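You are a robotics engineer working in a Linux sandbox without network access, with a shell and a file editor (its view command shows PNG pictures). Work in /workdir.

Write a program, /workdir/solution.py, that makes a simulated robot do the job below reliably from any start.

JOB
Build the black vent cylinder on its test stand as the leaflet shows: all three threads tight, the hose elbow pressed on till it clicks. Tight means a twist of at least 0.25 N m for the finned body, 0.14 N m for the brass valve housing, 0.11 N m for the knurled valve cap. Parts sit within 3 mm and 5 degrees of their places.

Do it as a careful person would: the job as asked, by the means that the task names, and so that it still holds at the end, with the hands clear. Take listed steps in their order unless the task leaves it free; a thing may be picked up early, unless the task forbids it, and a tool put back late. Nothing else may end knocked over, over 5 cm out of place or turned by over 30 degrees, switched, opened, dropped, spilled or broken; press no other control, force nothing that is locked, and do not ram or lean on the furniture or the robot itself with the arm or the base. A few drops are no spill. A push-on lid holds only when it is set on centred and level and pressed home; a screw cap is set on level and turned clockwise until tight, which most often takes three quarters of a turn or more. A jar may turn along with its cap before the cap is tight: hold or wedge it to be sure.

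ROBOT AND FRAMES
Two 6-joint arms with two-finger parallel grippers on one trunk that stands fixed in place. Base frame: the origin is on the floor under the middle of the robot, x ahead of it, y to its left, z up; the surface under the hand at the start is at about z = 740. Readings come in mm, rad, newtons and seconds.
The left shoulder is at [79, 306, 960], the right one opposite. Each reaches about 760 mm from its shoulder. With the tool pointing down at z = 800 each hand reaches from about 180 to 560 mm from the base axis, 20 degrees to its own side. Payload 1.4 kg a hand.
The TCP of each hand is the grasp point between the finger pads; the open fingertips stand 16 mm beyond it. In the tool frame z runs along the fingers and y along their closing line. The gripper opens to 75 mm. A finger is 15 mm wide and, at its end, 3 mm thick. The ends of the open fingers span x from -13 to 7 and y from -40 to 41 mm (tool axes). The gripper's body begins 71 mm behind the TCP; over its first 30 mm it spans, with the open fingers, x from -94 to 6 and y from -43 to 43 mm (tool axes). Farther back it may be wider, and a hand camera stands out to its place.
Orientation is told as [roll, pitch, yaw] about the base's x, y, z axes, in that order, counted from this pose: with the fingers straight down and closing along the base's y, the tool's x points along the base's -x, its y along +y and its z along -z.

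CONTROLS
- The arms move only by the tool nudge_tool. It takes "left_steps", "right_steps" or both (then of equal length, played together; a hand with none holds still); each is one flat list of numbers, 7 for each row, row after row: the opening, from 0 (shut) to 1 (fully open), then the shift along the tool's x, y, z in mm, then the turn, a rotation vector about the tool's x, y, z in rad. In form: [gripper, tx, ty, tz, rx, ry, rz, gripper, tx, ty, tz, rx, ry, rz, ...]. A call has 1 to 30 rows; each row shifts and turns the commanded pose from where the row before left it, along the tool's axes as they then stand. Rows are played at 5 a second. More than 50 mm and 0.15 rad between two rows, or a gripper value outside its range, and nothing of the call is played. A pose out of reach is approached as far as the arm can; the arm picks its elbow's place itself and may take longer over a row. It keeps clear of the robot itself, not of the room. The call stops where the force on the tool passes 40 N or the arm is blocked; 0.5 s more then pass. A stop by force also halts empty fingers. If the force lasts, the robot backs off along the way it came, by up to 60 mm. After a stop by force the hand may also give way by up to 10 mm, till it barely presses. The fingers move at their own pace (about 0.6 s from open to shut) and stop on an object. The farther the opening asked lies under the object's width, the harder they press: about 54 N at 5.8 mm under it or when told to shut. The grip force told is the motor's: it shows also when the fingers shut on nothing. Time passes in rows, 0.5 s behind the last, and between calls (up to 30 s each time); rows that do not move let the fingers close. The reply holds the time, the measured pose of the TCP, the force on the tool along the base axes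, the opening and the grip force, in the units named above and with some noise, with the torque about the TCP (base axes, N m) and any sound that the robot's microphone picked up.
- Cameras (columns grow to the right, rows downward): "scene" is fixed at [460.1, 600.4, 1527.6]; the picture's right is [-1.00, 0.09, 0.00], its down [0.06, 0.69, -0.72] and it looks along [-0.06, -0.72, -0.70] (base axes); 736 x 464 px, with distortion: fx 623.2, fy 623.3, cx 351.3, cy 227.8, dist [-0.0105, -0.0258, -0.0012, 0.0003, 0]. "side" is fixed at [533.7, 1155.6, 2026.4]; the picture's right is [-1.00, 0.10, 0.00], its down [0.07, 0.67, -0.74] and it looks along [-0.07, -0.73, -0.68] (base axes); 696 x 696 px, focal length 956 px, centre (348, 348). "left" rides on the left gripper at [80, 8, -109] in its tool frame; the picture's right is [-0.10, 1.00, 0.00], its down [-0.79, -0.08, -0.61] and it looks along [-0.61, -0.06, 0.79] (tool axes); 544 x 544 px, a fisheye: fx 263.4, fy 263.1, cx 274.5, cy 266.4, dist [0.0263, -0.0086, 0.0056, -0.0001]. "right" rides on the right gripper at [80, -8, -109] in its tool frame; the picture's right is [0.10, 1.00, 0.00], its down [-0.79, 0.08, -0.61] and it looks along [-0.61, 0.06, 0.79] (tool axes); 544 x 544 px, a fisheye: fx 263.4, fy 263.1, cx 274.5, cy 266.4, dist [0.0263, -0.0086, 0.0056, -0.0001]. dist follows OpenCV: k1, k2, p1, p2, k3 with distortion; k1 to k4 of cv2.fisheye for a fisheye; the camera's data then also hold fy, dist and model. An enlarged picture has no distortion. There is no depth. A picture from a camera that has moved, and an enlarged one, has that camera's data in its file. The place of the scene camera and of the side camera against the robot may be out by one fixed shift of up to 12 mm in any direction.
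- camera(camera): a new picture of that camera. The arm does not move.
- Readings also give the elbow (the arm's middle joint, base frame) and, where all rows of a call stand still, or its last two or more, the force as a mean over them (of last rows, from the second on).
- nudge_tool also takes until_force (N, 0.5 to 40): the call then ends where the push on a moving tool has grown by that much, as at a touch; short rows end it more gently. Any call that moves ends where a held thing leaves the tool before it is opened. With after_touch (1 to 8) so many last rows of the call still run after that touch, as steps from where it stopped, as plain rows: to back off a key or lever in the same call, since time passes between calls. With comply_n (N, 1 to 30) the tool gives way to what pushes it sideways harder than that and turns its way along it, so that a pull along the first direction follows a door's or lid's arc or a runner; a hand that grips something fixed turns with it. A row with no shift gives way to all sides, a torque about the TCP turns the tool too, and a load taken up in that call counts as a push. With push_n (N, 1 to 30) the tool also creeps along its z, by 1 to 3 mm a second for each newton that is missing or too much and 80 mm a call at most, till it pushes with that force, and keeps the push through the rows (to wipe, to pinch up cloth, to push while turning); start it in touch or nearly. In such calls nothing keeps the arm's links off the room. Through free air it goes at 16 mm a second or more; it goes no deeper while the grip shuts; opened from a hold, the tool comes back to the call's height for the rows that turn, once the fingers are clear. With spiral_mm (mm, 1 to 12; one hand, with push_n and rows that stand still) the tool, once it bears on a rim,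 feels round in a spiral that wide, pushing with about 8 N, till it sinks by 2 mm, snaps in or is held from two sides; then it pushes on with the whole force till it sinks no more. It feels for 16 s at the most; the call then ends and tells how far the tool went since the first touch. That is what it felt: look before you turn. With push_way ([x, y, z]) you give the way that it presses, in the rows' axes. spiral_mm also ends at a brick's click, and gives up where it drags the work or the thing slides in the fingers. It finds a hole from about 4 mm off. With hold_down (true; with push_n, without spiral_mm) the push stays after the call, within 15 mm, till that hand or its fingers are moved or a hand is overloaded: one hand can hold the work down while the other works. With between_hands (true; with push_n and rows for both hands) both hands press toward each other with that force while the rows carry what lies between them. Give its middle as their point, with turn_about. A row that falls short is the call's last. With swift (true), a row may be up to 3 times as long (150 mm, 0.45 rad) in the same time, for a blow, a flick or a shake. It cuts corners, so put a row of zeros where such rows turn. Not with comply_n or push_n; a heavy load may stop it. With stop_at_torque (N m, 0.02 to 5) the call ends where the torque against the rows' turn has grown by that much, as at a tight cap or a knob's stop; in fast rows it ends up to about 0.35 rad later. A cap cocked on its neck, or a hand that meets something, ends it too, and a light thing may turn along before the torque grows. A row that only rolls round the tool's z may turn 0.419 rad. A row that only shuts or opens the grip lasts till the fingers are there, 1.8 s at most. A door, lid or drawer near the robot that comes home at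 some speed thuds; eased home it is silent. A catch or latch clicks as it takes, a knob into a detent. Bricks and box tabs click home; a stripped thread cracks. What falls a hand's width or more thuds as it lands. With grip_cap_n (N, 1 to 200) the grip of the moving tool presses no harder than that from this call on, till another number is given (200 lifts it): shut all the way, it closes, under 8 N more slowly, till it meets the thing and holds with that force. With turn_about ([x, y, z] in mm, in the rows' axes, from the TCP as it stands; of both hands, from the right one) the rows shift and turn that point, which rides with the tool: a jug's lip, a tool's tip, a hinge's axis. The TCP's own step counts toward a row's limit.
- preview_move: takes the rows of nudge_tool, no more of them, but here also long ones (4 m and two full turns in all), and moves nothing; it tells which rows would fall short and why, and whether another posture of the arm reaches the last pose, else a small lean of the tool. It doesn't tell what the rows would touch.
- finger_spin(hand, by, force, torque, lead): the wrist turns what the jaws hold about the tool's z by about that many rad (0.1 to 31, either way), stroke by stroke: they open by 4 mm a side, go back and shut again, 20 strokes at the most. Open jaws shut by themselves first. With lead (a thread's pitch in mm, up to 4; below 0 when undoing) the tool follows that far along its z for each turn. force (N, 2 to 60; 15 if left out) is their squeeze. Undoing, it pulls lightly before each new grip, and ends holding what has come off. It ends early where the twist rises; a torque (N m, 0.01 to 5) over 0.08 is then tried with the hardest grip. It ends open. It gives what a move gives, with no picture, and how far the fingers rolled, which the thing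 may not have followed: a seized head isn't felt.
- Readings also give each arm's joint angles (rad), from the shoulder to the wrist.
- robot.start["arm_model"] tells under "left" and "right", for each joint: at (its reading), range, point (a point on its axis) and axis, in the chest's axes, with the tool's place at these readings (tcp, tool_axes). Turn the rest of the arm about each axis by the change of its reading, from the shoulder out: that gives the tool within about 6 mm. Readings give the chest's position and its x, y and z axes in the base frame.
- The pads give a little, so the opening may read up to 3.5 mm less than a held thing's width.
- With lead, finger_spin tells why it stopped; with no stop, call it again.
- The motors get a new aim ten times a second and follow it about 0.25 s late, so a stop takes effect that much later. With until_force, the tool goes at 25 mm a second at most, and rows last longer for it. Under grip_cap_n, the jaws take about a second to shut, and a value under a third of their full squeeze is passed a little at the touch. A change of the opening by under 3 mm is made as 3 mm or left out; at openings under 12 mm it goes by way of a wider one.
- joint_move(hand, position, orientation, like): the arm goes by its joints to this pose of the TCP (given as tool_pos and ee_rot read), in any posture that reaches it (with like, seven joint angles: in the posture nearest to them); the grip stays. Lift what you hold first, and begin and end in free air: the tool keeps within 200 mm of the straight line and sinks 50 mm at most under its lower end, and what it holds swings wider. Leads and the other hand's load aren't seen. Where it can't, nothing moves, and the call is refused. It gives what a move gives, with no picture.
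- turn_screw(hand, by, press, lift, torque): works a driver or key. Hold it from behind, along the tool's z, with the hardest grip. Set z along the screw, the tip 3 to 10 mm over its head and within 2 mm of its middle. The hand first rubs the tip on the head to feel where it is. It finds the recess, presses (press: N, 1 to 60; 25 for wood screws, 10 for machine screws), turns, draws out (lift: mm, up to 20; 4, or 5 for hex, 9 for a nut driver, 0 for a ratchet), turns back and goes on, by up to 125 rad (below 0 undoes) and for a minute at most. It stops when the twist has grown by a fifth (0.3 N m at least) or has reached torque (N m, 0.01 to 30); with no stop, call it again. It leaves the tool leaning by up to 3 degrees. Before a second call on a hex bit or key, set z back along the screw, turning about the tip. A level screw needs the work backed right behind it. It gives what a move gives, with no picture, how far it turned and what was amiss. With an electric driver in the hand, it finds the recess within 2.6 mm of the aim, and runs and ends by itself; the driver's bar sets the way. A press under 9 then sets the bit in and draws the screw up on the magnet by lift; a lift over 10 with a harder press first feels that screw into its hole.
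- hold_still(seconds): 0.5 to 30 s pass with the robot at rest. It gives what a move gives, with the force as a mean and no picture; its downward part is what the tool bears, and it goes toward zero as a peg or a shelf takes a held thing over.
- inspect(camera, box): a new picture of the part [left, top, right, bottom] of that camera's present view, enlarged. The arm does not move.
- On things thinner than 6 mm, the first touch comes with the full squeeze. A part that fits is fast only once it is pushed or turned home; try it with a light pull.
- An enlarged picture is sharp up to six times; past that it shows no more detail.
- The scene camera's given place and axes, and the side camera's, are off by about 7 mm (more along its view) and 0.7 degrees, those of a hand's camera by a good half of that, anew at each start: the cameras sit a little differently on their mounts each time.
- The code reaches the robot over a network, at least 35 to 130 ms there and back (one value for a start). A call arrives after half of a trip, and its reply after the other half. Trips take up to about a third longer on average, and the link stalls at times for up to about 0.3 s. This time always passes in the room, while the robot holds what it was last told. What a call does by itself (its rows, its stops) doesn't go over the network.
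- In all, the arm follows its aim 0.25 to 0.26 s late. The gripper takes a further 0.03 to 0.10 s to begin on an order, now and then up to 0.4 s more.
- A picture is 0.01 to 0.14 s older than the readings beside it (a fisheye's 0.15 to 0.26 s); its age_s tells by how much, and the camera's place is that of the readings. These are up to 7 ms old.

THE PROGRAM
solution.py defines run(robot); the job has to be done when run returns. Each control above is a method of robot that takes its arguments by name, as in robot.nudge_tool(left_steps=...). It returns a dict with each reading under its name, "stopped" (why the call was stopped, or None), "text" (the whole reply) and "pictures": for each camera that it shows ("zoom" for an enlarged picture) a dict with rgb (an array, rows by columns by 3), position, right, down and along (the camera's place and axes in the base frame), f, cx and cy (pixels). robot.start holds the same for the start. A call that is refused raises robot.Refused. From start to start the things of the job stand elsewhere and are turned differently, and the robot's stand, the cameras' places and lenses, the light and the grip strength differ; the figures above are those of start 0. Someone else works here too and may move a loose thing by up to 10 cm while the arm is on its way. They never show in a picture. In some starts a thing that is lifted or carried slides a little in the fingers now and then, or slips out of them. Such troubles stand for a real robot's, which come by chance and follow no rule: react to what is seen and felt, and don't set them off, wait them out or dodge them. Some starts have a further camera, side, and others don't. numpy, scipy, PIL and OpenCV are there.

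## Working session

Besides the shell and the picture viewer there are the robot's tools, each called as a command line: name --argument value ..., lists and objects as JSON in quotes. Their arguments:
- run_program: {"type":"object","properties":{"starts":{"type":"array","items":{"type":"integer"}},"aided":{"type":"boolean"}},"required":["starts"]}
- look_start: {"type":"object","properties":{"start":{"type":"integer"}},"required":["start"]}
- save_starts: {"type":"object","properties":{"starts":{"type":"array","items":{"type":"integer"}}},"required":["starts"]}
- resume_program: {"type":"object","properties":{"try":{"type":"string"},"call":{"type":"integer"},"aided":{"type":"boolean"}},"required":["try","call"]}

Start 0 reads:
clock: 0.0
left_tool_pos: [299.4, 396.5, 962.7]
left_ee_rot: [0.011, 0.005, 0.002]
left_ft_force: [0.0, 0.1, -0.2]
left_moment: [0.0, 0.03, -0.03]
left_width: 75.0
left_grip_force: 0.1
left_joint angles: [-0.323, 0.108, 0.0, 1.782, 1.253, 1.583, -0.321]
left_elbow: [106.0, 315.1, 1222.0]
right_tool_pos: [325.0, -292.7, 997.6]
right_ee_rot: [0.005, -0.002, 0.0]
right_ft_force: [-0.3, -0.7, -0.1]
right_moment: [0.04, -0.04, 0.02]
right_width: 75.0
right_grip_force: 0.0
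right_joint angles: [0.021, 0.14, 0.0, 1.606, 1.395, 1.566, 0.021]
right_elbow: [117.0, -299.1, 1220.9]
chest position: [-0.1, -0.2, 960.0]
chest axes: [[1.0, 0.0, 0.0], [0.0, 1.0, 0.0], [0.0, 0.0, 1.0]]
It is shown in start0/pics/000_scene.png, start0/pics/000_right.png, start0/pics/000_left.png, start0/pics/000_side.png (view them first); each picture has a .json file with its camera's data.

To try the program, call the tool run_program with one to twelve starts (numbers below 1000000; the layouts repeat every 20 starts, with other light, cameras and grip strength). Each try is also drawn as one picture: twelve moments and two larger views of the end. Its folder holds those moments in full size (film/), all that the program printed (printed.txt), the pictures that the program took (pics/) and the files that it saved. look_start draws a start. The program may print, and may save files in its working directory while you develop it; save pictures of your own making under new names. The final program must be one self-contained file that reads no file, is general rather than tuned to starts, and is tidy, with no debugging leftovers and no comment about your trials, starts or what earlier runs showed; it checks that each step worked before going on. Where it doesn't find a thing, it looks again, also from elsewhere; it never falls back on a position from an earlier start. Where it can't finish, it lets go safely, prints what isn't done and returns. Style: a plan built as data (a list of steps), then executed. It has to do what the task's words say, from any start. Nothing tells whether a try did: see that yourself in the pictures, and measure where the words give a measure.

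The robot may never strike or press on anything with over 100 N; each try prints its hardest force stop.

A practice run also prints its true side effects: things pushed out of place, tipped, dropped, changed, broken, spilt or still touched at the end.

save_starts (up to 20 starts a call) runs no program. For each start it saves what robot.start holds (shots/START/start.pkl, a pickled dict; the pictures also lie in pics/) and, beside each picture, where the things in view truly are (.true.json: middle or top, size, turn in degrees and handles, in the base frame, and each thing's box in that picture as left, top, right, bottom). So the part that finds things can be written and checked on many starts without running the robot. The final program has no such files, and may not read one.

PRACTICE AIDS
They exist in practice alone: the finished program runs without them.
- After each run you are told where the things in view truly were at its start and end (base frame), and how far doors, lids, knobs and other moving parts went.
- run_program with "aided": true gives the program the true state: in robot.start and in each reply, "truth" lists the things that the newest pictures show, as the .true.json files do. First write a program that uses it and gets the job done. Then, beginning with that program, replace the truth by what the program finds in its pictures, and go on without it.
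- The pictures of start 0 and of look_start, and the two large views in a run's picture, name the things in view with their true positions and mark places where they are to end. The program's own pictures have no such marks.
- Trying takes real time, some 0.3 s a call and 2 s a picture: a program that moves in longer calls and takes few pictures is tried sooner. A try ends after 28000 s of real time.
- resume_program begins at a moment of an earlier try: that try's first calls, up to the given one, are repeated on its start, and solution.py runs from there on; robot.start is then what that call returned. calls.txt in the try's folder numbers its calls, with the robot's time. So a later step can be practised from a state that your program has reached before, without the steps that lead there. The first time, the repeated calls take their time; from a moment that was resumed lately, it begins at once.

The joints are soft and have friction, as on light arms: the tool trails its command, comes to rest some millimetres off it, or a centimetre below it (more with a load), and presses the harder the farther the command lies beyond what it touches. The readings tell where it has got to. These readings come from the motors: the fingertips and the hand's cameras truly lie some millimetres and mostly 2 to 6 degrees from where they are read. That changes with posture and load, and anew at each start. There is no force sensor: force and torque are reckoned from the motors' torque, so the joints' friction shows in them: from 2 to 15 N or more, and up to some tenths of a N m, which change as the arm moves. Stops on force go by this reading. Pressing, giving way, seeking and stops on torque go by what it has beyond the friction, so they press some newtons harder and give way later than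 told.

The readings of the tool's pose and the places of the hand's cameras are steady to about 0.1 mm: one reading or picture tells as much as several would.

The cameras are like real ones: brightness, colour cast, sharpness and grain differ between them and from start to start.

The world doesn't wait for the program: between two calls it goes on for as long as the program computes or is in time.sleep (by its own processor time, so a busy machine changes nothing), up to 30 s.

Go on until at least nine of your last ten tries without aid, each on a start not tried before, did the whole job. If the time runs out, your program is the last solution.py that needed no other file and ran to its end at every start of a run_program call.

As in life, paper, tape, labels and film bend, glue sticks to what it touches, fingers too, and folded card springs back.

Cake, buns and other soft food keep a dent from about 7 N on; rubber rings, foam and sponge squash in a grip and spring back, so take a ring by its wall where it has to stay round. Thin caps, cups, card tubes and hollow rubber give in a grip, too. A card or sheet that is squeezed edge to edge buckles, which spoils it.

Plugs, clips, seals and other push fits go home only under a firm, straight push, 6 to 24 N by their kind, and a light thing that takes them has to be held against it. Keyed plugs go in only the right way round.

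```bash
cd /workdir; ls -laR . | head -50; cat start0/pics/*.json; nproc; python3 -c "import cv2, scipy, numpy; print(cv2.__version__, scipy.__version__, numpy.__version__)"; pip list 2>/dev/null
```

```text
.:
total 16
drwxr-xr-x  4 agent agent 4096 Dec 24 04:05 .
drwxr-xr-x 22 root  root  4096 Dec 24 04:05 ..
drwxr-xr-x  2 agent agent 4096 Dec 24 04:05 pics
drwxr-xr-x  3 agent agent 4096 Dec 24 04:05 start0

./pics:
total 8
drwxr-xr-x 2 agent agent 4096 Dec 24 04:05 .
drwxr-xr-x 4 agent agent 4096 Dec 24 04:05 ..

./start0:
total 12
drwxr-xr-x 3 agent agent 4096 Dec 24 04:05 .
drwxr-xr-x 4 agent agent 4096 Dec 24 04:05 ..
drwxr-xr-x 2 agent agent 4096 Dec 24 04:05 pics

./start0/pics:
total 1948
drwxr-xr-x 2 agent agent   4096 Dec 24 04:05 .
drwxr-xr-x 3 agent agent   4096 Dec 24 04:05 ..
-rw-r--r-- 1 agent agent    274 Jan  1  1970 000_left.json
-rw-r--r-- 1 agent agent 401735 Jan  1  1970 000_left.png
-rw-r--r-- 1 agent agent    272 Jan  1  1970 000_right.json
-rw-r--r-- 1 agent agent 422299 Jan  1  1970 000_right.png
-rw-r--r-- 1 agent agent    275 Jan  1  1970 000_scene.json
-rw-r--r-- 1 agent agent 463294 Jan  1  1970 000_scene.png
-rw-r--r-- 1 agent agent    197 Jan  1  1970 000_side.json
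-rw-r--r-- 1 agent agent 670910 Jan  1  1970 000_side.png
{"position": [220.1, 403.0, 1072.1], "right": [0.0935, 0.9956, 0.0098], "down": [0.7902, -0.0801, 0.6076], "along": [0.6058, -0.0491, -0.7941], "f": 263.4, "cx": 274.5, "cy": 266.4, "fy": 263.1, "dist": [0.0263, -0.0086, 0.0056, -0.0001], "model": "fisheye", "age_s": 0.178}{"position": [244.2, -301.7, 1107.8], "right": [-0.0996, 0.995, 0.0037], "down": [0.785, 0.0763, 0.6148], "along": [0.6114, 0.0642, -0.7887], "f": 263.4, "cx": 274.5, "cy": 266.4, "fy": 263.1, "dist": [0.0263, -0.0086, 0.0056, -0.0001], "model": "fisheye", "age_s": 0.227}{"position": [460.1, 600.4, 1527.6], "right": [-0.9961, 0.0887, 0.0], "down": [0.0617, 0.693, -0.7182], "along": [-0.0637, -0.7154, -0.6958], "f": 623.2, "cx": 351.3, "cy": 227.8, "fy": 623.3, "dist": [-0.0105, -0.0258, -0.0012, 0.0003, 0], "model": "radial", "age_s": 0.076}{"position": [533.7, 1155.6, 2026.4], "right": [-0.9954, 0.0961, 0.0], "down": [0.0652, 0.6747, -0.7352], "along": [-0.0707, -0.7318, -0.6779], "f": 956.1, "cx": 348.0, "cy": 348.0, "age_s": 0.073}2
4.12.0 1.16.1 2.3.5
```

View /workdir/start0/pics/000_scene.png

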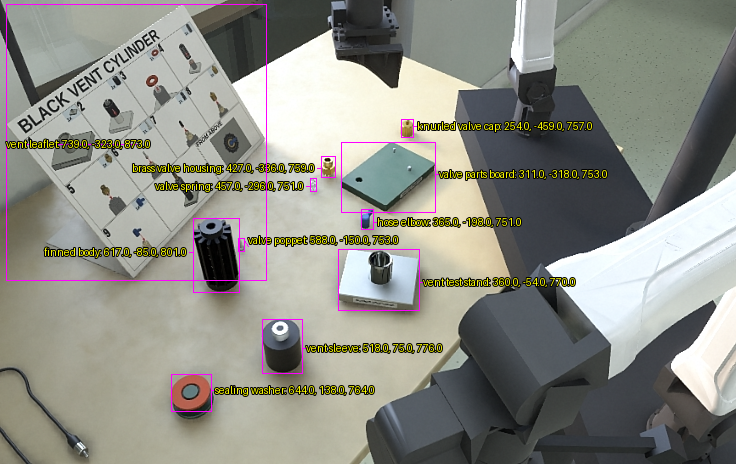

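View /workdir/start0/pics/000_right.png

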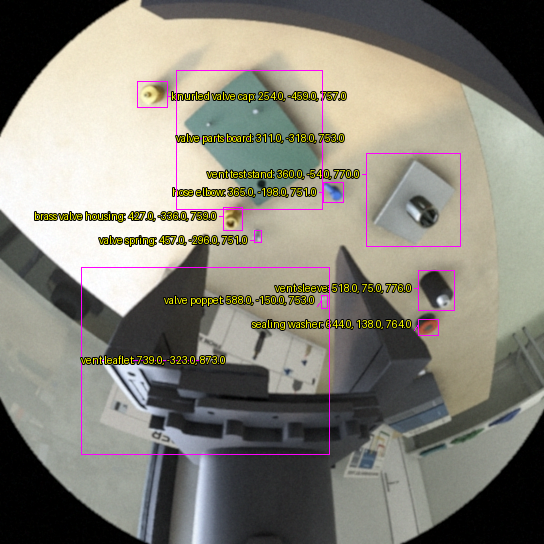

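View /workdir/start0/pics/000_left.png

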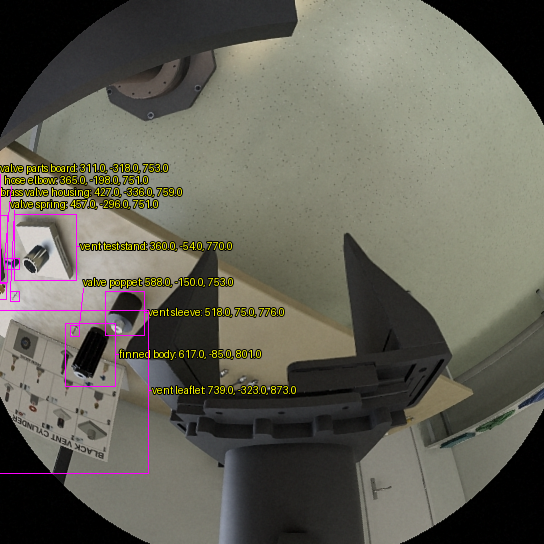

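View /workdir/start0/pics/000_side.png

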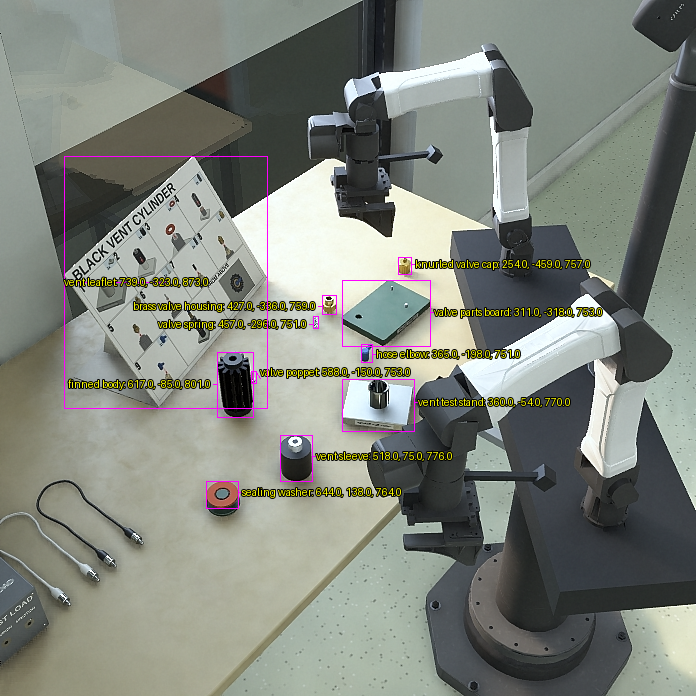

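save_starts --starts '[0,1,2,3,4,5,6,7,8,9,10,11,12,13,14,15,16,17,18,19]'

```text
shots/0: start.pkl, pics/000_scene.true.json, pics/000_right.true.json, pics/000_left.true.json, pics/000_side.true.json
shots/1: start.pkl, pics/000_scene.true.json, pics/000_right.true.json, pics/000_left.true.json, pics/000_side.true.json
shots/2: start.pkl, pics/000_scene.true.json, pics/000_right.true.json, pics/000_left.true.json, pics/000_side.true.json
shots/3: start.pkl, pics/000_scene.true.json, pics/000_right.true.json, pics/000_left.true.json, pics/000_side.true.json
shots/4: start.pkl, pics/000_scene.true.json, pics/000_right.true.json, pics/000_left.true.json, pics/000_side.true.json
shots/5: start.pkl, pics/000_scene.true.json, pics/000_right.true.json, pics/000_left.true.json, pics/000_side.true.json
shots/6: start.pkl, pics/000_scene.true.json, pics/000_right.true.json, pics/000_left.true.json, pics/000_side.true.json
shots/7: start.pkl, pics/000_scene.true.json, pics/000_right.true.json, pics/000_left.true.json, pics/000_side.true.json
shots/8: start.pkl, pics/000_scene.true.json, pics/000_right.true.json, pics/000_left.true.json, pics/000_side.true.json
shots/9: start.pkl, pics/000_scene.true.json, pics/000_right.true.json, pics/000_left.true.json, pics/000_side.true.json
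shots/10: start.pkl, pics/000_scene.true.json, pics/000_right.true.json, pics/000_left.true.json, pics/000_side.true.json
shots/11: start.pkl, pics/000_scene.true.json, pics/000_right.true.json, pics/000_left.true.json, pics/000_side.true.json
shots/12: start.pkl, pics/000_scene.true.json, pics/000_right.true.json, pics/000_left.true.json, pics/000_side.true.json
shots/13: start.pkl, pics/000_scene.true.json, pics/000_right.true.json, pics/000_left.true.json, pics/000_side.true.json
shots/14: start.pkl, pics/000_scene.true.json, pics/000_right.true.json, pics/000_left.true.json, pics/000_side.true.json
shots/15: start.pkl, pics/000_scene.true.json, pics/000_right.true.json, pics/000_left.true.json, pics/000_side.true.json
shots/16: start.pkl, pics/000_scene.true.json, pics/000_right.true.json, pics/000_left.true.json, pics/000_side.true.json
shots/17: start.pkl, pics/000_scene.true.json, pics/000_right.true.json, pics/000_left.true.json, pics/000_side.true.json
shots/18: start.pkl, pics/000_scene.true.json, pics/000_right.true.json, pics/000_left.true.json, pics/000_side.true.json
shots/19: start.pkl, pics/000_scene.true.json, pics/000_right.true.json, pics/000_left.true.json, pics/000_side.true.json
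```

```bash
cd /workdir; cat > solution.py <<'E'
import numpy as np
def run(robot):
    s=robot.start
    for k,v in s.items():
        if k!='pictures': print(k,v)
    for box in ([5,0,270,280],[10,60,130,180],[100,10,220,130],[50,130,170,250],[140,80,270,210],[80,180,190,280]):
        r=robot.inspect(camera='scene',box=box)
        print(r['text']); print({k:(v if k!='rgb' else v.shape) for k,v in r['pictures']['zoom'].items()})
    for box in ([330,235,430,320],[250,310,320,380],[160,360,230,430],[180,210,270,300],[300,145,350,195],[335,135,440,235],[390,110,425,145],[350,200,385,235]):
        r=robot.inspect(camera='scene',box=box)
E
```

```text
(no output)
```

run_program --starts '[0]' --aided true

```text
start 0: the program ran to its end; ended at 2 s after 14 calls; force stops 0; side effects: none; picture: runs/002_start0/film.png
truly, at the start (base frame, mm): vent test stand middle [360.0, -54.0, 770.0], turned 165.0 degrees; vent sleeve middle [518.0, 75.0, 776.0], turned 121.0 degrees; sealing washer middle [644.0, 138.0, 764.0], turned 157.0 degrees; valve poppet middle [588.0, -150.0, 753.0], turned -18.0 degrees; valve spring middle [457.0, -296.0, 751.0], turned -20.0 degrees; finned body middle [617.0, -85.0, 801.0], turned 22.0 degrees; brass valve housing middle [427.0, -336.0, 759.0], turned -100.0 degrees; knurled valve cap middle [254.0, -459.0, 757.0], turned 27.0 degrees; hose elbow middle [365.0, -198.0, 751.0], turned -123.0 degrees; valve parts board middle [311.0, -318.0, 753.0], turned -135.0 degrees; vent leaflet middle [739.0, -323.0, 873.0], turned -120.0 degrees
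truly, at the end (base frame, mm): vent test stand middle [360.0, -54.0, 770.0], turned 165.0 degrees; vent sleeve middle [518.0, 75.0, 776.0], turned 121.0 degrees; sealing washer middle [644.0, 138.0, 764.0], turned 157.0 degrees; valve poppet middle [588.0, -150.0, 753.0], turned -18.0 degrees; valve spring middle [457.0, -296.0, 751.0], turned -20.0 degrees; finned body middle [617.0, -85.0, 801.0], turned 22.0 degrees; brass valve housing middle [427.0, -336.0, 759.0], turned -100.0 degrees; knurled valve cap middle [254.0, -459.0, 757.0], turned 27.0 degrees; hose elbow middle [365.0, -198.0, 751.0], turned -123.0 degrees; valve parts board middle [311.0, -318.0, 753.0], turned -135.0 degrees; vent leaflet middle [739.0, -323.0, 873.0], turned -120.0 degrees
0.02059], 'range': [[-2.58309, 3.01942], [-1.53589, 2.05949], [0.0, 0.0], [0.03491, 3.05433], [-1.53589, 1.53589], [0.03491, 3.10669], [-2.05949, 2.05949]], 'point': [[60.0, -300.0, -40.9], [80.0, -299.6, 0.0], [80.0, -299.6, 0.0], [116.6, -298.8, 261.4], [368.2, -293.5, 278.1], [407.9, -292.7, 204.2], [368.5, -293.4, 168.8]], 'axis': [[0.0, 0.0, 1.0], [-0.0209, 0.9998, 0.0], [0.0, 0.0, 0.0], [-0.0209, 0.9998, 0.0], [-0.0209, 0.9998, 0.0], [-0.9998, -0.0209, -0.0026], [0.0026, 0.0046, -1.0]], 'slides': [False, False, False, False, False, False, False], 'tcp': [324.9, -292.8, 37.7], 'tool_axes': [[-1.0, -0.0003, -0.0026], [-0.0003, 1.0, 0.0046], [0.0026, 0.0046, -1.0]]}}
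1.63 times; it has an f, cx and cy of its own
{'position': array([ 460.1,  600.4, 1527.6]), 'right': array([-0.9961,  0.0887,  0.    ]), 'down': array([ 0.0617,  0.693 , -0.7182]), 'along': array([-0.0637, -0.7154, -0.6958]), 'f': 1017.3, 'cx': 638.5, 'cy': 374.6, 'age_s': 0.053, 'rgb': (461, 736, 3)}
3.81 times; it has an f, cx and cy of its own
{'position': array([ 460.1,  600.4, 1527.6]), 'right': array([-0.9961,  0.0887,  0.    ]), 'down': array([ 0.0617,  0.693 , -0.7182]), 'along': array([-0.0637, -0.7154, -0.6958]), 'f': 2374.3, 'cx': 1445.3, 'cy': 642.8, 'age_s': 0.05, 'rgb': (461, 736, 3)}
3.82 times; it has an f, cx and cy of its own
{'position': array([ 460.1,  600.4, 1527.6]), 'right': array([-0.9961,  0.0887,  0.    ]), 'down': array([ 0.0617,  0.693 , -0.7182]), 'along': array([-0.0637, -0.7154, -0.6958]), 'f': 2379.4, 'cx': 1100.9, 'cy': 834.1, 'age_s': 0.057, 'rgb': (461, 736, 3)}
3.83 times; it has an f, cx and cy of its own
{'position': array([ 460.1,  600.4, 1527.6]), 'right': array([-0.9961,  0.0887,  0.    ]), 'down': array([ 0.0617,  0.693 , -0.7182]), 'along': array([-0.0637, -0.7154, -0.6958]), 'f': 2384.4, 'cx': 1294.2, 'cy': 374.8, 'age_s': 0.044, 'rgb': (461, 736, 3)}
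3.54 times; it has an f, cx and cy of its own
{'position': array([ 460.1,  600.4, 1527.6]), 'right': array([-0.9961,  0.0887,  0.    ]), 'down': array([ 0.0617,  0.693 , -0.7182]), 'along': array([-0.0637, -0.7154, -0.6958]), 'f': 2205.3, 'cx': 886.5, 'cy': 523.6, 'age_s': 0.108, 'rgb': (461, 736, 3)}
4.59 times; it has an f, cx and cy of its own
{'position': array([ 460.1,  600.4, 1527.6]), 'right': array([-0.9961,  0.0887,  0.    ]), 'down': array([ 0.0617,  0.693 , -0.7182]), 'along': array([-0.0637, -0.7154, -0.6958]), 'f': 2861.3, 'cx': 1363.7, 'cy': 219.3, 'age_s': 0.095, 'rgb': (461, 736, 3)}
```

```bash
cd /workdir; ls -R runs | head -60; cat runs/002_start0/printed.txt | cut -c1-6000; cat runs/002_start0/calls.txt; cat shots/0/pics/000_scene.true.json
```

```text
runs:
002_start0

runs/002_start0:
calls.txt
film
film.png
pics
printed.txt
solution.py

runs/002_start0/film:
00_0s.png
01_0s.png
02_0s.png
03_0s.png
04_0s.png
05_0s.png
06_2s.png
07_2s.png
08_2s.png
09_2s.png
10_2s.png
11_2s.png

runs/002_start0/pics:
000_left.json
000_left.png
000_right.json
000_right.png
000_scene.json
000_scene.png
000_side.json
000_side.png
001_zoom.json
001_zoom.png
002_zoom.json
002_zoom.png
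003_zoom.json
003_zoom.png
004_zoom.json
004_zoom.png
005_zoom.json
005_zoom.png
006_zoom.json
006_zoom.png
007_zoom.json
007_zoom.png
008_zoom.json
008_zoom.png
009_zoom.json
009_zoom.png
010_zoom.json
010_zoom.png
011_zoom.json
011_zoom.png
012_zoom.json
012_zoom.png
013_zoom.json
013_zoom.png
stopped None
text clock: 0.0
left_tool_pos: [299.4, 396.5, 962.7]
left_ee_rot: [0.011, 0.005, 0.002]
left_ft_force: [0.0, 0.1, -0.2]
left_moment: [0.0, 0.03, -0.03]
left_width: 75.0
left_grip_force: 0.1
left_joint angles: [-0.323, 0.108, 0.0, 1.782, 1.253, 1.583, -0.321]
left_elbow: [106.0, 315.1, 1222.0]
right_tool_pos: [325.0, -292.7, 997.6]
right_ee_rot: [0.005, -0.002, 0.0]
right_ft_force: [-0.3, -0.7, -0.1]
right_moment: [0.04, -0.04, 0.02]
right_width: 75.0
right_grip_force: 0.0
right_joint angles: [0.021, 0.14, 0.0, 1.606, 1.395, 1.566, 0.021]
right_elbow: [117.0, -299.1, 1220.9]
chest position: [-0.1, -0.2, 960.0]
chest axes: [[1.0, 0.0, 0.0], [0.0, 1.0, 0.0], [0.0, 0.0, 1.0]]
clock 0.0
left_tool_pos [299.4, 396.5, 962.7]
left_ee_rot [0.011, 0.005, 0.002]
left_ft_force [0.0, 0.1, -0.2]
left_moment [0.0, 0.03, -0.03]
left_width 75.0
left_grip_force 0.1
left_joint angles [-0.323, 0.108, 0.0, 1.782, 1.253, 1.583, -0.321]
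left_elbow [106.0, 315.1, 1222.0]
right_tool_pos [325.0, -292.7, 997.6]
right_ee_rot [0.005, -0.002, 0.0]
right_ft_force [-0.3, -0.7, -0.1]
right_moment [0.04, -0.04, 0.02]
right_width 75.0
right_grip_force 0.0
right_joint angles [0.021, 0.14, 0.0, 1.606, 1.395, 1.566, 0.021]
right_elbow [117.0, -299.1, 1220.9]
chest position [-0.1, -0.2, 960.0]
chest axes [[1.0, 0.0, 0.0], [0.0, 1.0, 0.0], [0.0, 0.0, 1.0]]
truth [{'name': 'vent test stand', 'centre': [360.0, -54.0, 770.0], 'size': [120.0, 100.0, 60.0], 'yaw': 165.0, 'tilt': 0, 'foot_top_z': [740.0, 800.0]}, {'name': 'vent sleeve', 'centre': [518.0, 75.0, 776.0], 'size': [54.0, 54.0, 72.0], 'yaw': 121.0, 'tilt': 0, 'foot_top_z': [740.0, 812.0]}, {'name': 'sealing washer', 'centre': [644.0, 138.0, 764.0], 'size': [53.0, 53.0, 4.0], 'yaw': 157.0, 'tilt': 0, 'foot_top_z': [762.0, 766.0]}, {'name': 'valve poppet', 'centre': [588.0, -150.0, 753.0], 'size': [11.0, 11.0, 26.0], 'yaw': -18.0, 'tilt': 0, 'foot_top_z': [740.0, 766.0]}, {'name': 'valve spring', 'centre': [457.0, -296.0, 751.0], 'size': [10.0, 10.0, 23.0], 'yaw': -20.0, 'tilt': 0, 'foot_top_z': [740.0, 763.0]}, {'name': 'finned body', 'centre': [617.0, -85.0, 801.0], 'size': [58.0, 58.0, 123.0], 'yaw': 22.0, 'tilt': 0, 'foot_top_z': [740.0, 863.0]}, {'name': 'brass valve housing', 'centre': [427.0, -336.0, 759.0], 'size': [28.0, 24.0, 38.0], 'yaw': -100.0, 'tilt': 0, 'foot_top_z': [740.0, 778.0]}, {'name': 'knurled valve cap', 'centre': [254.0, -459.0, 757.0], 'size': [26.0, 26.0, 34.0], 'yaw': 27.0, 'tilt': 0, 'foot_top_z': [740.0, 774.0]}, {'name': 'hose elbow', 'centre': [365.0, -198.0, 751.0], 'size': [32.0, 16.0, 23.0], 'yaw': -123.0, 'tilt': 0, 'foot_top_z': [740.0, 763.0]}, {'name': 'valve parts board', 'centre': [311.0, -318.0, 753.0], 'size': [160.0, 110.0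, 26.0], 'yaw': -135.0, 'tilt': 0, 'foot_top_z': [740.0, 766.0]}, {'name': 'vent leaflet', 'centre': [739.0, -323.0, 873.0], 'size': [420.0, 193.0, 265.0], 'yaw': -120.0, 'tilt': 0, 'foot_top_z': [740.0, 1005.0]}]
arm_model {'left': {'at': [-0.32289, 0.10786, 0.0, 1.78163, 1.25367, 1.58232, -0.32044], 'range': [[-2.58309, 3.01942], [-1.53589, 2.05949], [0.0, 0.0], [0.03491, 3.05433], [-1.53589, 1.53589], [0.03491, 3.10669], [-2.05949, 2.05949]], 'point': [[60.0, 300.0, -40.9], [79.0, 306.3, 0.0], [79.0, 306.3, 0.0], [105.9, 315.3, 262.5], [344.4, 395.1, 242.7], [381.7, 407.6, 168.6], [344.1, 395.5, 133.4]], 'axis': [[0.0, 0.0, -1.0], [-0.3173, 0.9483, 0.0], [0.0, 0.0, 0.0], [-0.3173, 0.9483, 0.0], [-0.3173, 0.9483, 0.0], [0.9483, 0.3173, -0.0017], [0.0053, -0.0104, 0.9999]], 'slides': [False, False, False, False, False, False, False], 'tcp': [299.4, 396.7, 2.6], 'tool_axes': [[-1.0, -0.0024, 0.0052], [-0.0023, 0.9999, 0.0104], [-0.0053, 0.0104, -0.9999]]}, 'right': {'at': [0.02094, 0.1391, 0.0, 1.6057, 1.39399, 1.56626, 0.02059], 'range': [[-2.58309, 3.01942], [-1.53589, 2.05949], [0.0, 0.0], [0.03491, 3.05433], [-1.53589, 1.53589], [0.03491, 3.10669], [-2.05949, 2.05949]], 'point': [[60.0, -300.0, -40.9], [80.0, -299.6, 0.0], [80.0, -299.6, 0.0], [116.6, -298.8, 261.4], [368.2, -293.5, 278.1], [407.9, -292.7, 204.2], [368.5, -293.4, 168.8]], 'axis': [[0.0, 0.0, 1.0], [-0.0209, 0.9998, 0.0], [0.0, 0.0, 0.0], [-0.0209, 0.9998, 0.0], [-0.0209, 0.9998, 0.0], [-0.9998, -0.0209, -0.0026], [0.0026, 0.0046, -1.0]], 'slides': [False, False, False, False, False, False, False], 'tcp': [324.9, -292.8, 37.7], 'tool_axes': [[-1.0, -0.0003, -0.0026], [-0.0003, 1.0, 0.0046], [0.0026, 0.0046, -1.0]]}}
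1.63 times; it has an f, cx and cy of its own
{'position': array([ 460.1,  600.4, 1527.6]), 'right': array([-0.9961,  0.0887,  0.    ]), 'down': array([ 0.0617,  0.693 , -0.7182]), 'along': array([-0.0637, -0.7154, -0.6958]), 'f': 1017.3, 'cx': 638.5, 'cy': 374.6, 'age_s': 0.053, 'rgb': (461, 736, 3)}
3.81 times; it has an f, cx and cy of its own
{'position': array([ 460.1,  600.4, 1527.6]), 'right': array([-0.9961,  0.0887,  0.    ]), 'down': array([ 0.0617,  0.693 , -0.7182]), 'along': array([-0.0637, -0.7154, -0.6958]), 'f': 2374.3, 'cx': 1445.3, 'cy': 642.8, 'age_s': 0.05, 'rgb': (461, 736, 3)}
3.82 times; it has an f, cx and cy of its own
{'position': array([ 460.1,  600.4, 1527.6]), 'right': array([-0.9961,  0.0887,  0.    ]), 'down': array([ 0.0617,  0.693 , -0.7182]), 'along': array([-0.0637, -0.7154, -0.6958]), 'f': 2379.4, 'cx': 1100.9, 'cy': 834.1, 'age_s': 0.057, 'rgb': (461, 736, 3)}
3.83 times; it has an f, cx and cy of its own
{'position': array([ 460.1,  600.4, 1527.6]), 'right': array([-0.9961,  0.0887,  0.    ]), 'down': array([ 0.0617,  0.693 , -0.7182]), 'along': array([-0.0637, -0.7154, -0.6958]), 'f': 2384.4, 'cx': 1294.2, 'cy': 374.8, 'age_s': 0.044, 'rgb': (461, 736, 3)}
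3.54 times; it has an f, cx and cy of its own
{'position': array([ 460.1,  600.4, 1527.6]), 'right': array([-0.9961,  0.0887,  0.    ]), 'down': array([ 0.0617,  0.693 , -0.7182]), 'along': array([-0.0637, -0.7154, -0.6958]), 'f': 2205.3, 'cx': 886.5, 'cy': 523.6, 'age_s': 0.108, 'rgb': (461, 736, 3)}
4.59 times; it has an f, cx and cy of its own
{'position': array([ 460.1,  600.4, 1527.6]), 'right': array([-0.9961,  0.0887,  0.    ]), 'down': array([ 0.0617,  0.693 , -0.7182]), 'along': array([-0.0637, -0.7154, -0.6958]), 'f': 2861.3, 'cx': 1363.7, 'cy': 219.3, 'age_s': 0.095, 'rgb': (461, 736, 3)}
1 0.1 s inspect
2 0.2 s inspect
3 0.4 s inspect
4 0.5 s inspect
5 0.6 s inspect
6 0.8 s inspect
7 0.9 s inspect
8 1.0 s inspect
9 1.1 s inspect
10 1.3 s inspect
11 1.4 s inspect
12 1.5 s inspect
13 1.6 s inspect
14 1.8 s inspect
{"time_s": 0.0, "things": [{"name": "vent test stand", "centre": [360.0, -54.0, 770.0], "size": [120.0, 100.0, 60.0], "yaw": 165.0, "tilt": 0, "foot_top_z": [740.0, 800.0], "box": [338, 249, 419, 310]}, {"name": "vent sleeve", "centre": [518.0, 75.0, 776.0], "size": [54.0, 54.0, 72.0], "yaw": 121.0, "tilt": 0, "foot_top_z": [740.0, 812.0], "box": [262, 319, 302, 373]}, {"name": "sealing washer", "centre": [644.0, 138.0, 764.0], "size": [53.0, 53.0, 4.0], "yaw": 157.0, "tilt": 0, "foot_top_z": [762.0, 766.0], "box": [171, 374, 211, 411]}, {"name": "valve poppet", "centre": [588.0, -150.0, 753.0], "size": [11.0, 11.0, 26.0], "yaw": -18.0, "tilt": 0, "foot_top_z": [740.0, 766.0], "box": [238, 238, 244, 251]}, {"name": "valve spring", "centre": [457.0, -296.0, 751.0], "size": [10.0, 10.0, 23.0], "yaw": -20.0, "tilt": 0, "foot_top_z": [740.0, 763.0], "box": [310, 178, 316, 191]}, {"name": "finned body", "centre": [617.0, -85.0, 801.0], "size": [58.0, 58.0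, 123.0], "yaw": 22.0, "tilt": 0, "foot_top_z": [740.0, 863.0], "box": [193, 218, 239, 292]}, {"name": "brass valve housing", "centre": [427.0, -336.0, 759.0], "size": [28.0, 24.0, 38.0], "yaw": -100.0, "tilt": 0, "foot_top_z": [740.0, 778.0], "box": [321, 156, 335, 177]}, {"name": "knurled valve cap", "centre": [254.0, -459.0, 757.0], "size": [26.0, 26.0, 34.0], "yaw": 27.0, "tilt": 0, "foot_top_z": [740.0, 774.0], "box": [401, 119, 413, 137]}, {"name": "hose elbow", "centre": [365.0, -198.0, 751.0], "size": [32.0, 16.0, 23.0], "yaw": -123.0, "tilt": 0, "foot_top_z": [740.0, 763.0], "box": [361, 209, 373, 229]}, {"name": "valve parts board", "centre": [311.0, -318.0, 753.0], "size": [160.0, 110.0, 26.0], "yaw": -135.0, "tilt": 0, "foot_top_z": [740.0, 766.0], "box": [341, 142, 435, 212]}, {"name": "vent leaflet", "centre": [739.0, -323.0, 873.0], "size": [420.0, 193.0, 265.0], "yaw": -120.0, "tilt": 0, "foot_top_z": [740.0, 1005.0], "box": [6, 4, 266, 280]}]}
```

View /workdir/runs/002_start0/film.png

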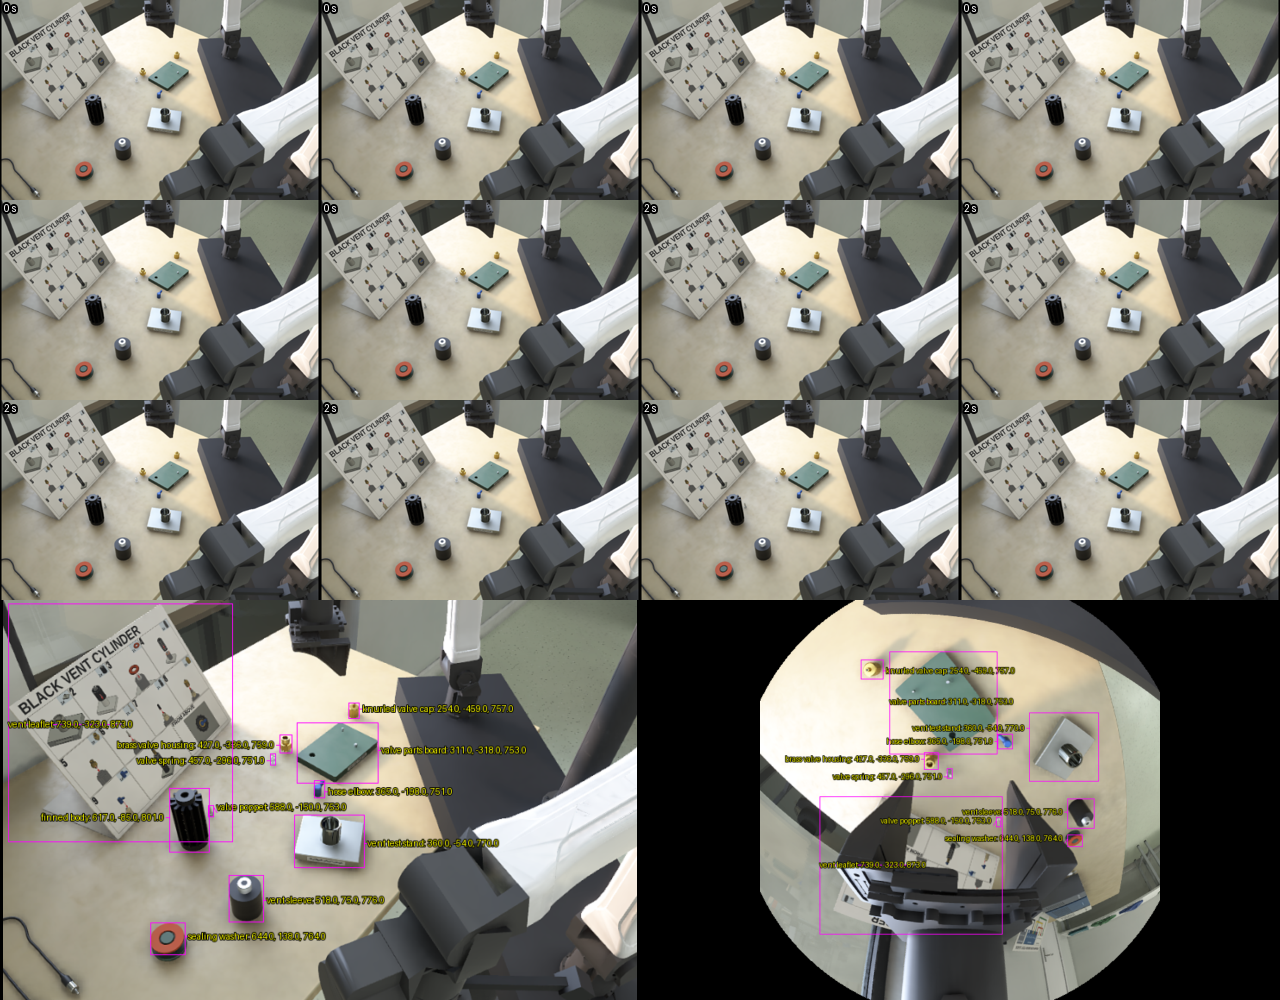

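```bash
cd /workdir; mkdir -p dev tmp; cat > dev/leaf.py <<'E'
import json,cv2,numpy as np
d='runs/002_start0/pics/'
# mosaic in common pinhole f=3000
F=3000;W=1400;H=1450;CX=1720;CY=1120
out=np.zeros((H,W,3),np.uint8)
for i in range(1,7):
    im=cv2.imread(d+'%03d_zoom.png'%i);j=json.load(open(d+'%03d_zoom.json'%i))
    s=F/j['f'];M=np.array([[s,0,CX-s*j['cx']],[0,s,CY-s*j['cy']]])
    w=cv2.warpAffine(im,M,(W,H),flags=cv2.INTER_CUBIC);m=cv2.warpAffine(np.ones(im.shape[:2],np.uint8)*255,M,(W,H))>254
    m=cv2.erode(m.astype(np.uint8),np.ones((5,5)))>0
    out[m]=w[m]
cv2.imwrite('tmp/leaf.png',out)
E
python3 dev/leaf.py
```

```text
(no output)
```

View /workdir/tmp/leaf.png

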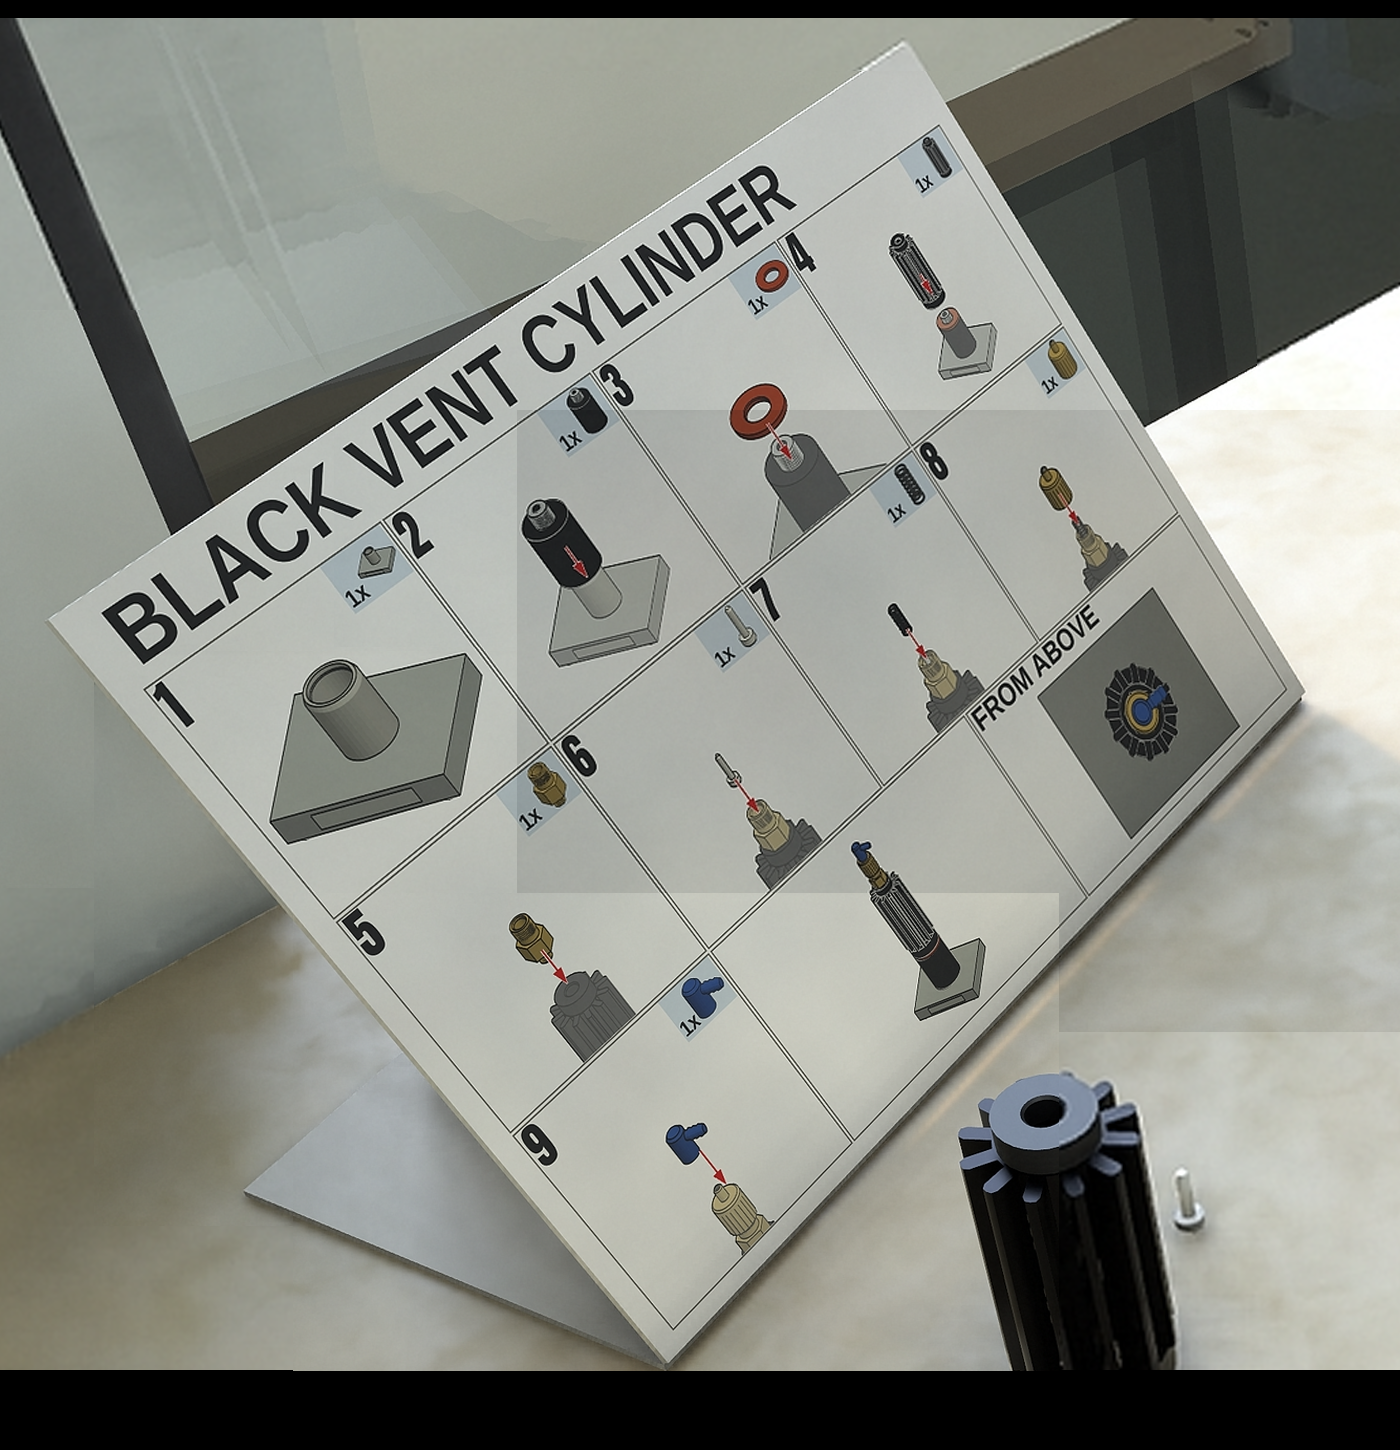

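```bash
cd /workdir; cat > dev/mont.py <<'E'
import sys,cv2,numpy as np
def mont(ims,cols,out,scale=1):
    h=max(i.shape[0] for i in ims);w=max(i.shape[1] for i in ims)
    rows=(len(ims)+cols-1)//cols
    M=np.zeros((rows*h,cols*w,3),np.uint8)
    for k,i in enumerate(ims): M[(k//cols)*h:(k//cols)*h+i.shape[0],(k%cols)*w:(k%cols)*w+i.shape[1]]=i
    if scale!=1: M=cv2.resize(M,None,fx=scale,fy=scale,interpolation=cv2.INTER_AREA if scale<1 else cv2.INTER_CUBIC)
    cv2.imwrite(out,M)
if __name__=='__main__':
    ims=[]
    for f in sys.argv[4:]:
        i=cv2.imread(f); cv2.putText(i,'/'.join(f.split('/')[-3:]),(4,14),0,0.5,(0,255,255),1); ims.append(i)
    mont(ims,int(sys.argv[2]),sys.argv[1],float(sys.argv[3]))
E
python3 dev/mont.py tmp/a.png 3 0.9 runs/002_start0/pics/00[789]_zoom.png runs/002_start0/pics/01[0-4]_zoom.png
python3 dev/mont.py tmp/b.png 3 0.9 shots/{1,2,3,4,5,6,7,8,9}/pics/000_scene.png
python3 dev/mont.py tmp/c.png 3 0.9 shots/{10,11,12,13,14,15,16,17,18,19}/pics/000_scene.png
python3 - <<'E'
import pickle,json,glob
import numpy as np
for s in range(20):
    d=pickle.load(open(f'shots/{s}/start.pkl','rb'))
    T={}
    for f in glob.glob(f'shots/{s}/pics/*.true.json'):
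        for t in json.load(open(f))['things']: T[t['name']]=t
    print('==',s,list(d['pictures']),d['left_tool_pos'],d['right_tool_pos'],d['chest position'],d['pictures']['scene']['position'],d['pictures']['scene']['f'],d['pictures']['scene']['rgb'].shape,d['pictures']['left']['f'],d['pictures']['left']['rgb'].shape)
    print('  '+'; '.join(f"{n.split()[-1]} {[int(x) for x in t['centre']]} {int(t['yaw'])}"+(f" TILT{t['tilt']}" if t['tilt'] else '') for n,t in sorted(T.items())))
E
```

```text
== 0 ['scene', 'right', 'left', 'side'] [299.4, 396.5, 962.7] [325.0, -292.7, 997.6] [-0.1, -0.2, 960.0] [ 460.1  600.4 1527.6] 623.2 (464, 736, 3) 263.4 (544, 544, 3)
  housing [427, -336, 759] -100; body [617, -85, 801] 22; elbow [365, -198, 751] -123; cap [254, -459, 757] 27; washer [644, 138, 764] 157; board [311, -318, 753] -135; poppet [588, -150, 753] -18; spring [457, -296, 751] -20; leaflet [739, -323, 873] -120; sleeve [518, 75, 776] 121; stand [360, -54, 770] 165
== 1 ['scene', 'right', 'left', 'side'] [287.6, 419.6, 962.4] [312.1, -241.5, 1023.8] [-0.0, 0.1, 960.1] [ 853.8  518.6 1487.5] 634.9 (464, 736, 3) 263.4 (544, 544, 3)
  housing [435, 10, 759] 135; body [643, -156, 801] -165; elbow [426, -377, 751] 1; cap [336, -131, 757] -111; washer [647, 86, 764] 119; board [382, -247, 753] -135; poppet [439, -325, 753] 8; spring [466, -46, 751] 107; sleeve [526, 24, 776] -47; stand [503, -128, 770] -144
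== 2 ['scene', 'right', 'left', 'side'] [292.5, 409.3, 994.3] [321.2, -230.4, 964.3] [-0.2, 0.1, 960.0] [ 634.8  680.1 1434.6] 634.9 (464, 736, 3) 263.4 (544, 544, 3)Traceback (most recent call last):
  File "<stdin>", line 9, in <module>
  File "<stdin>", line 9, in <genexpr>
KeyError: 'yaw'
```

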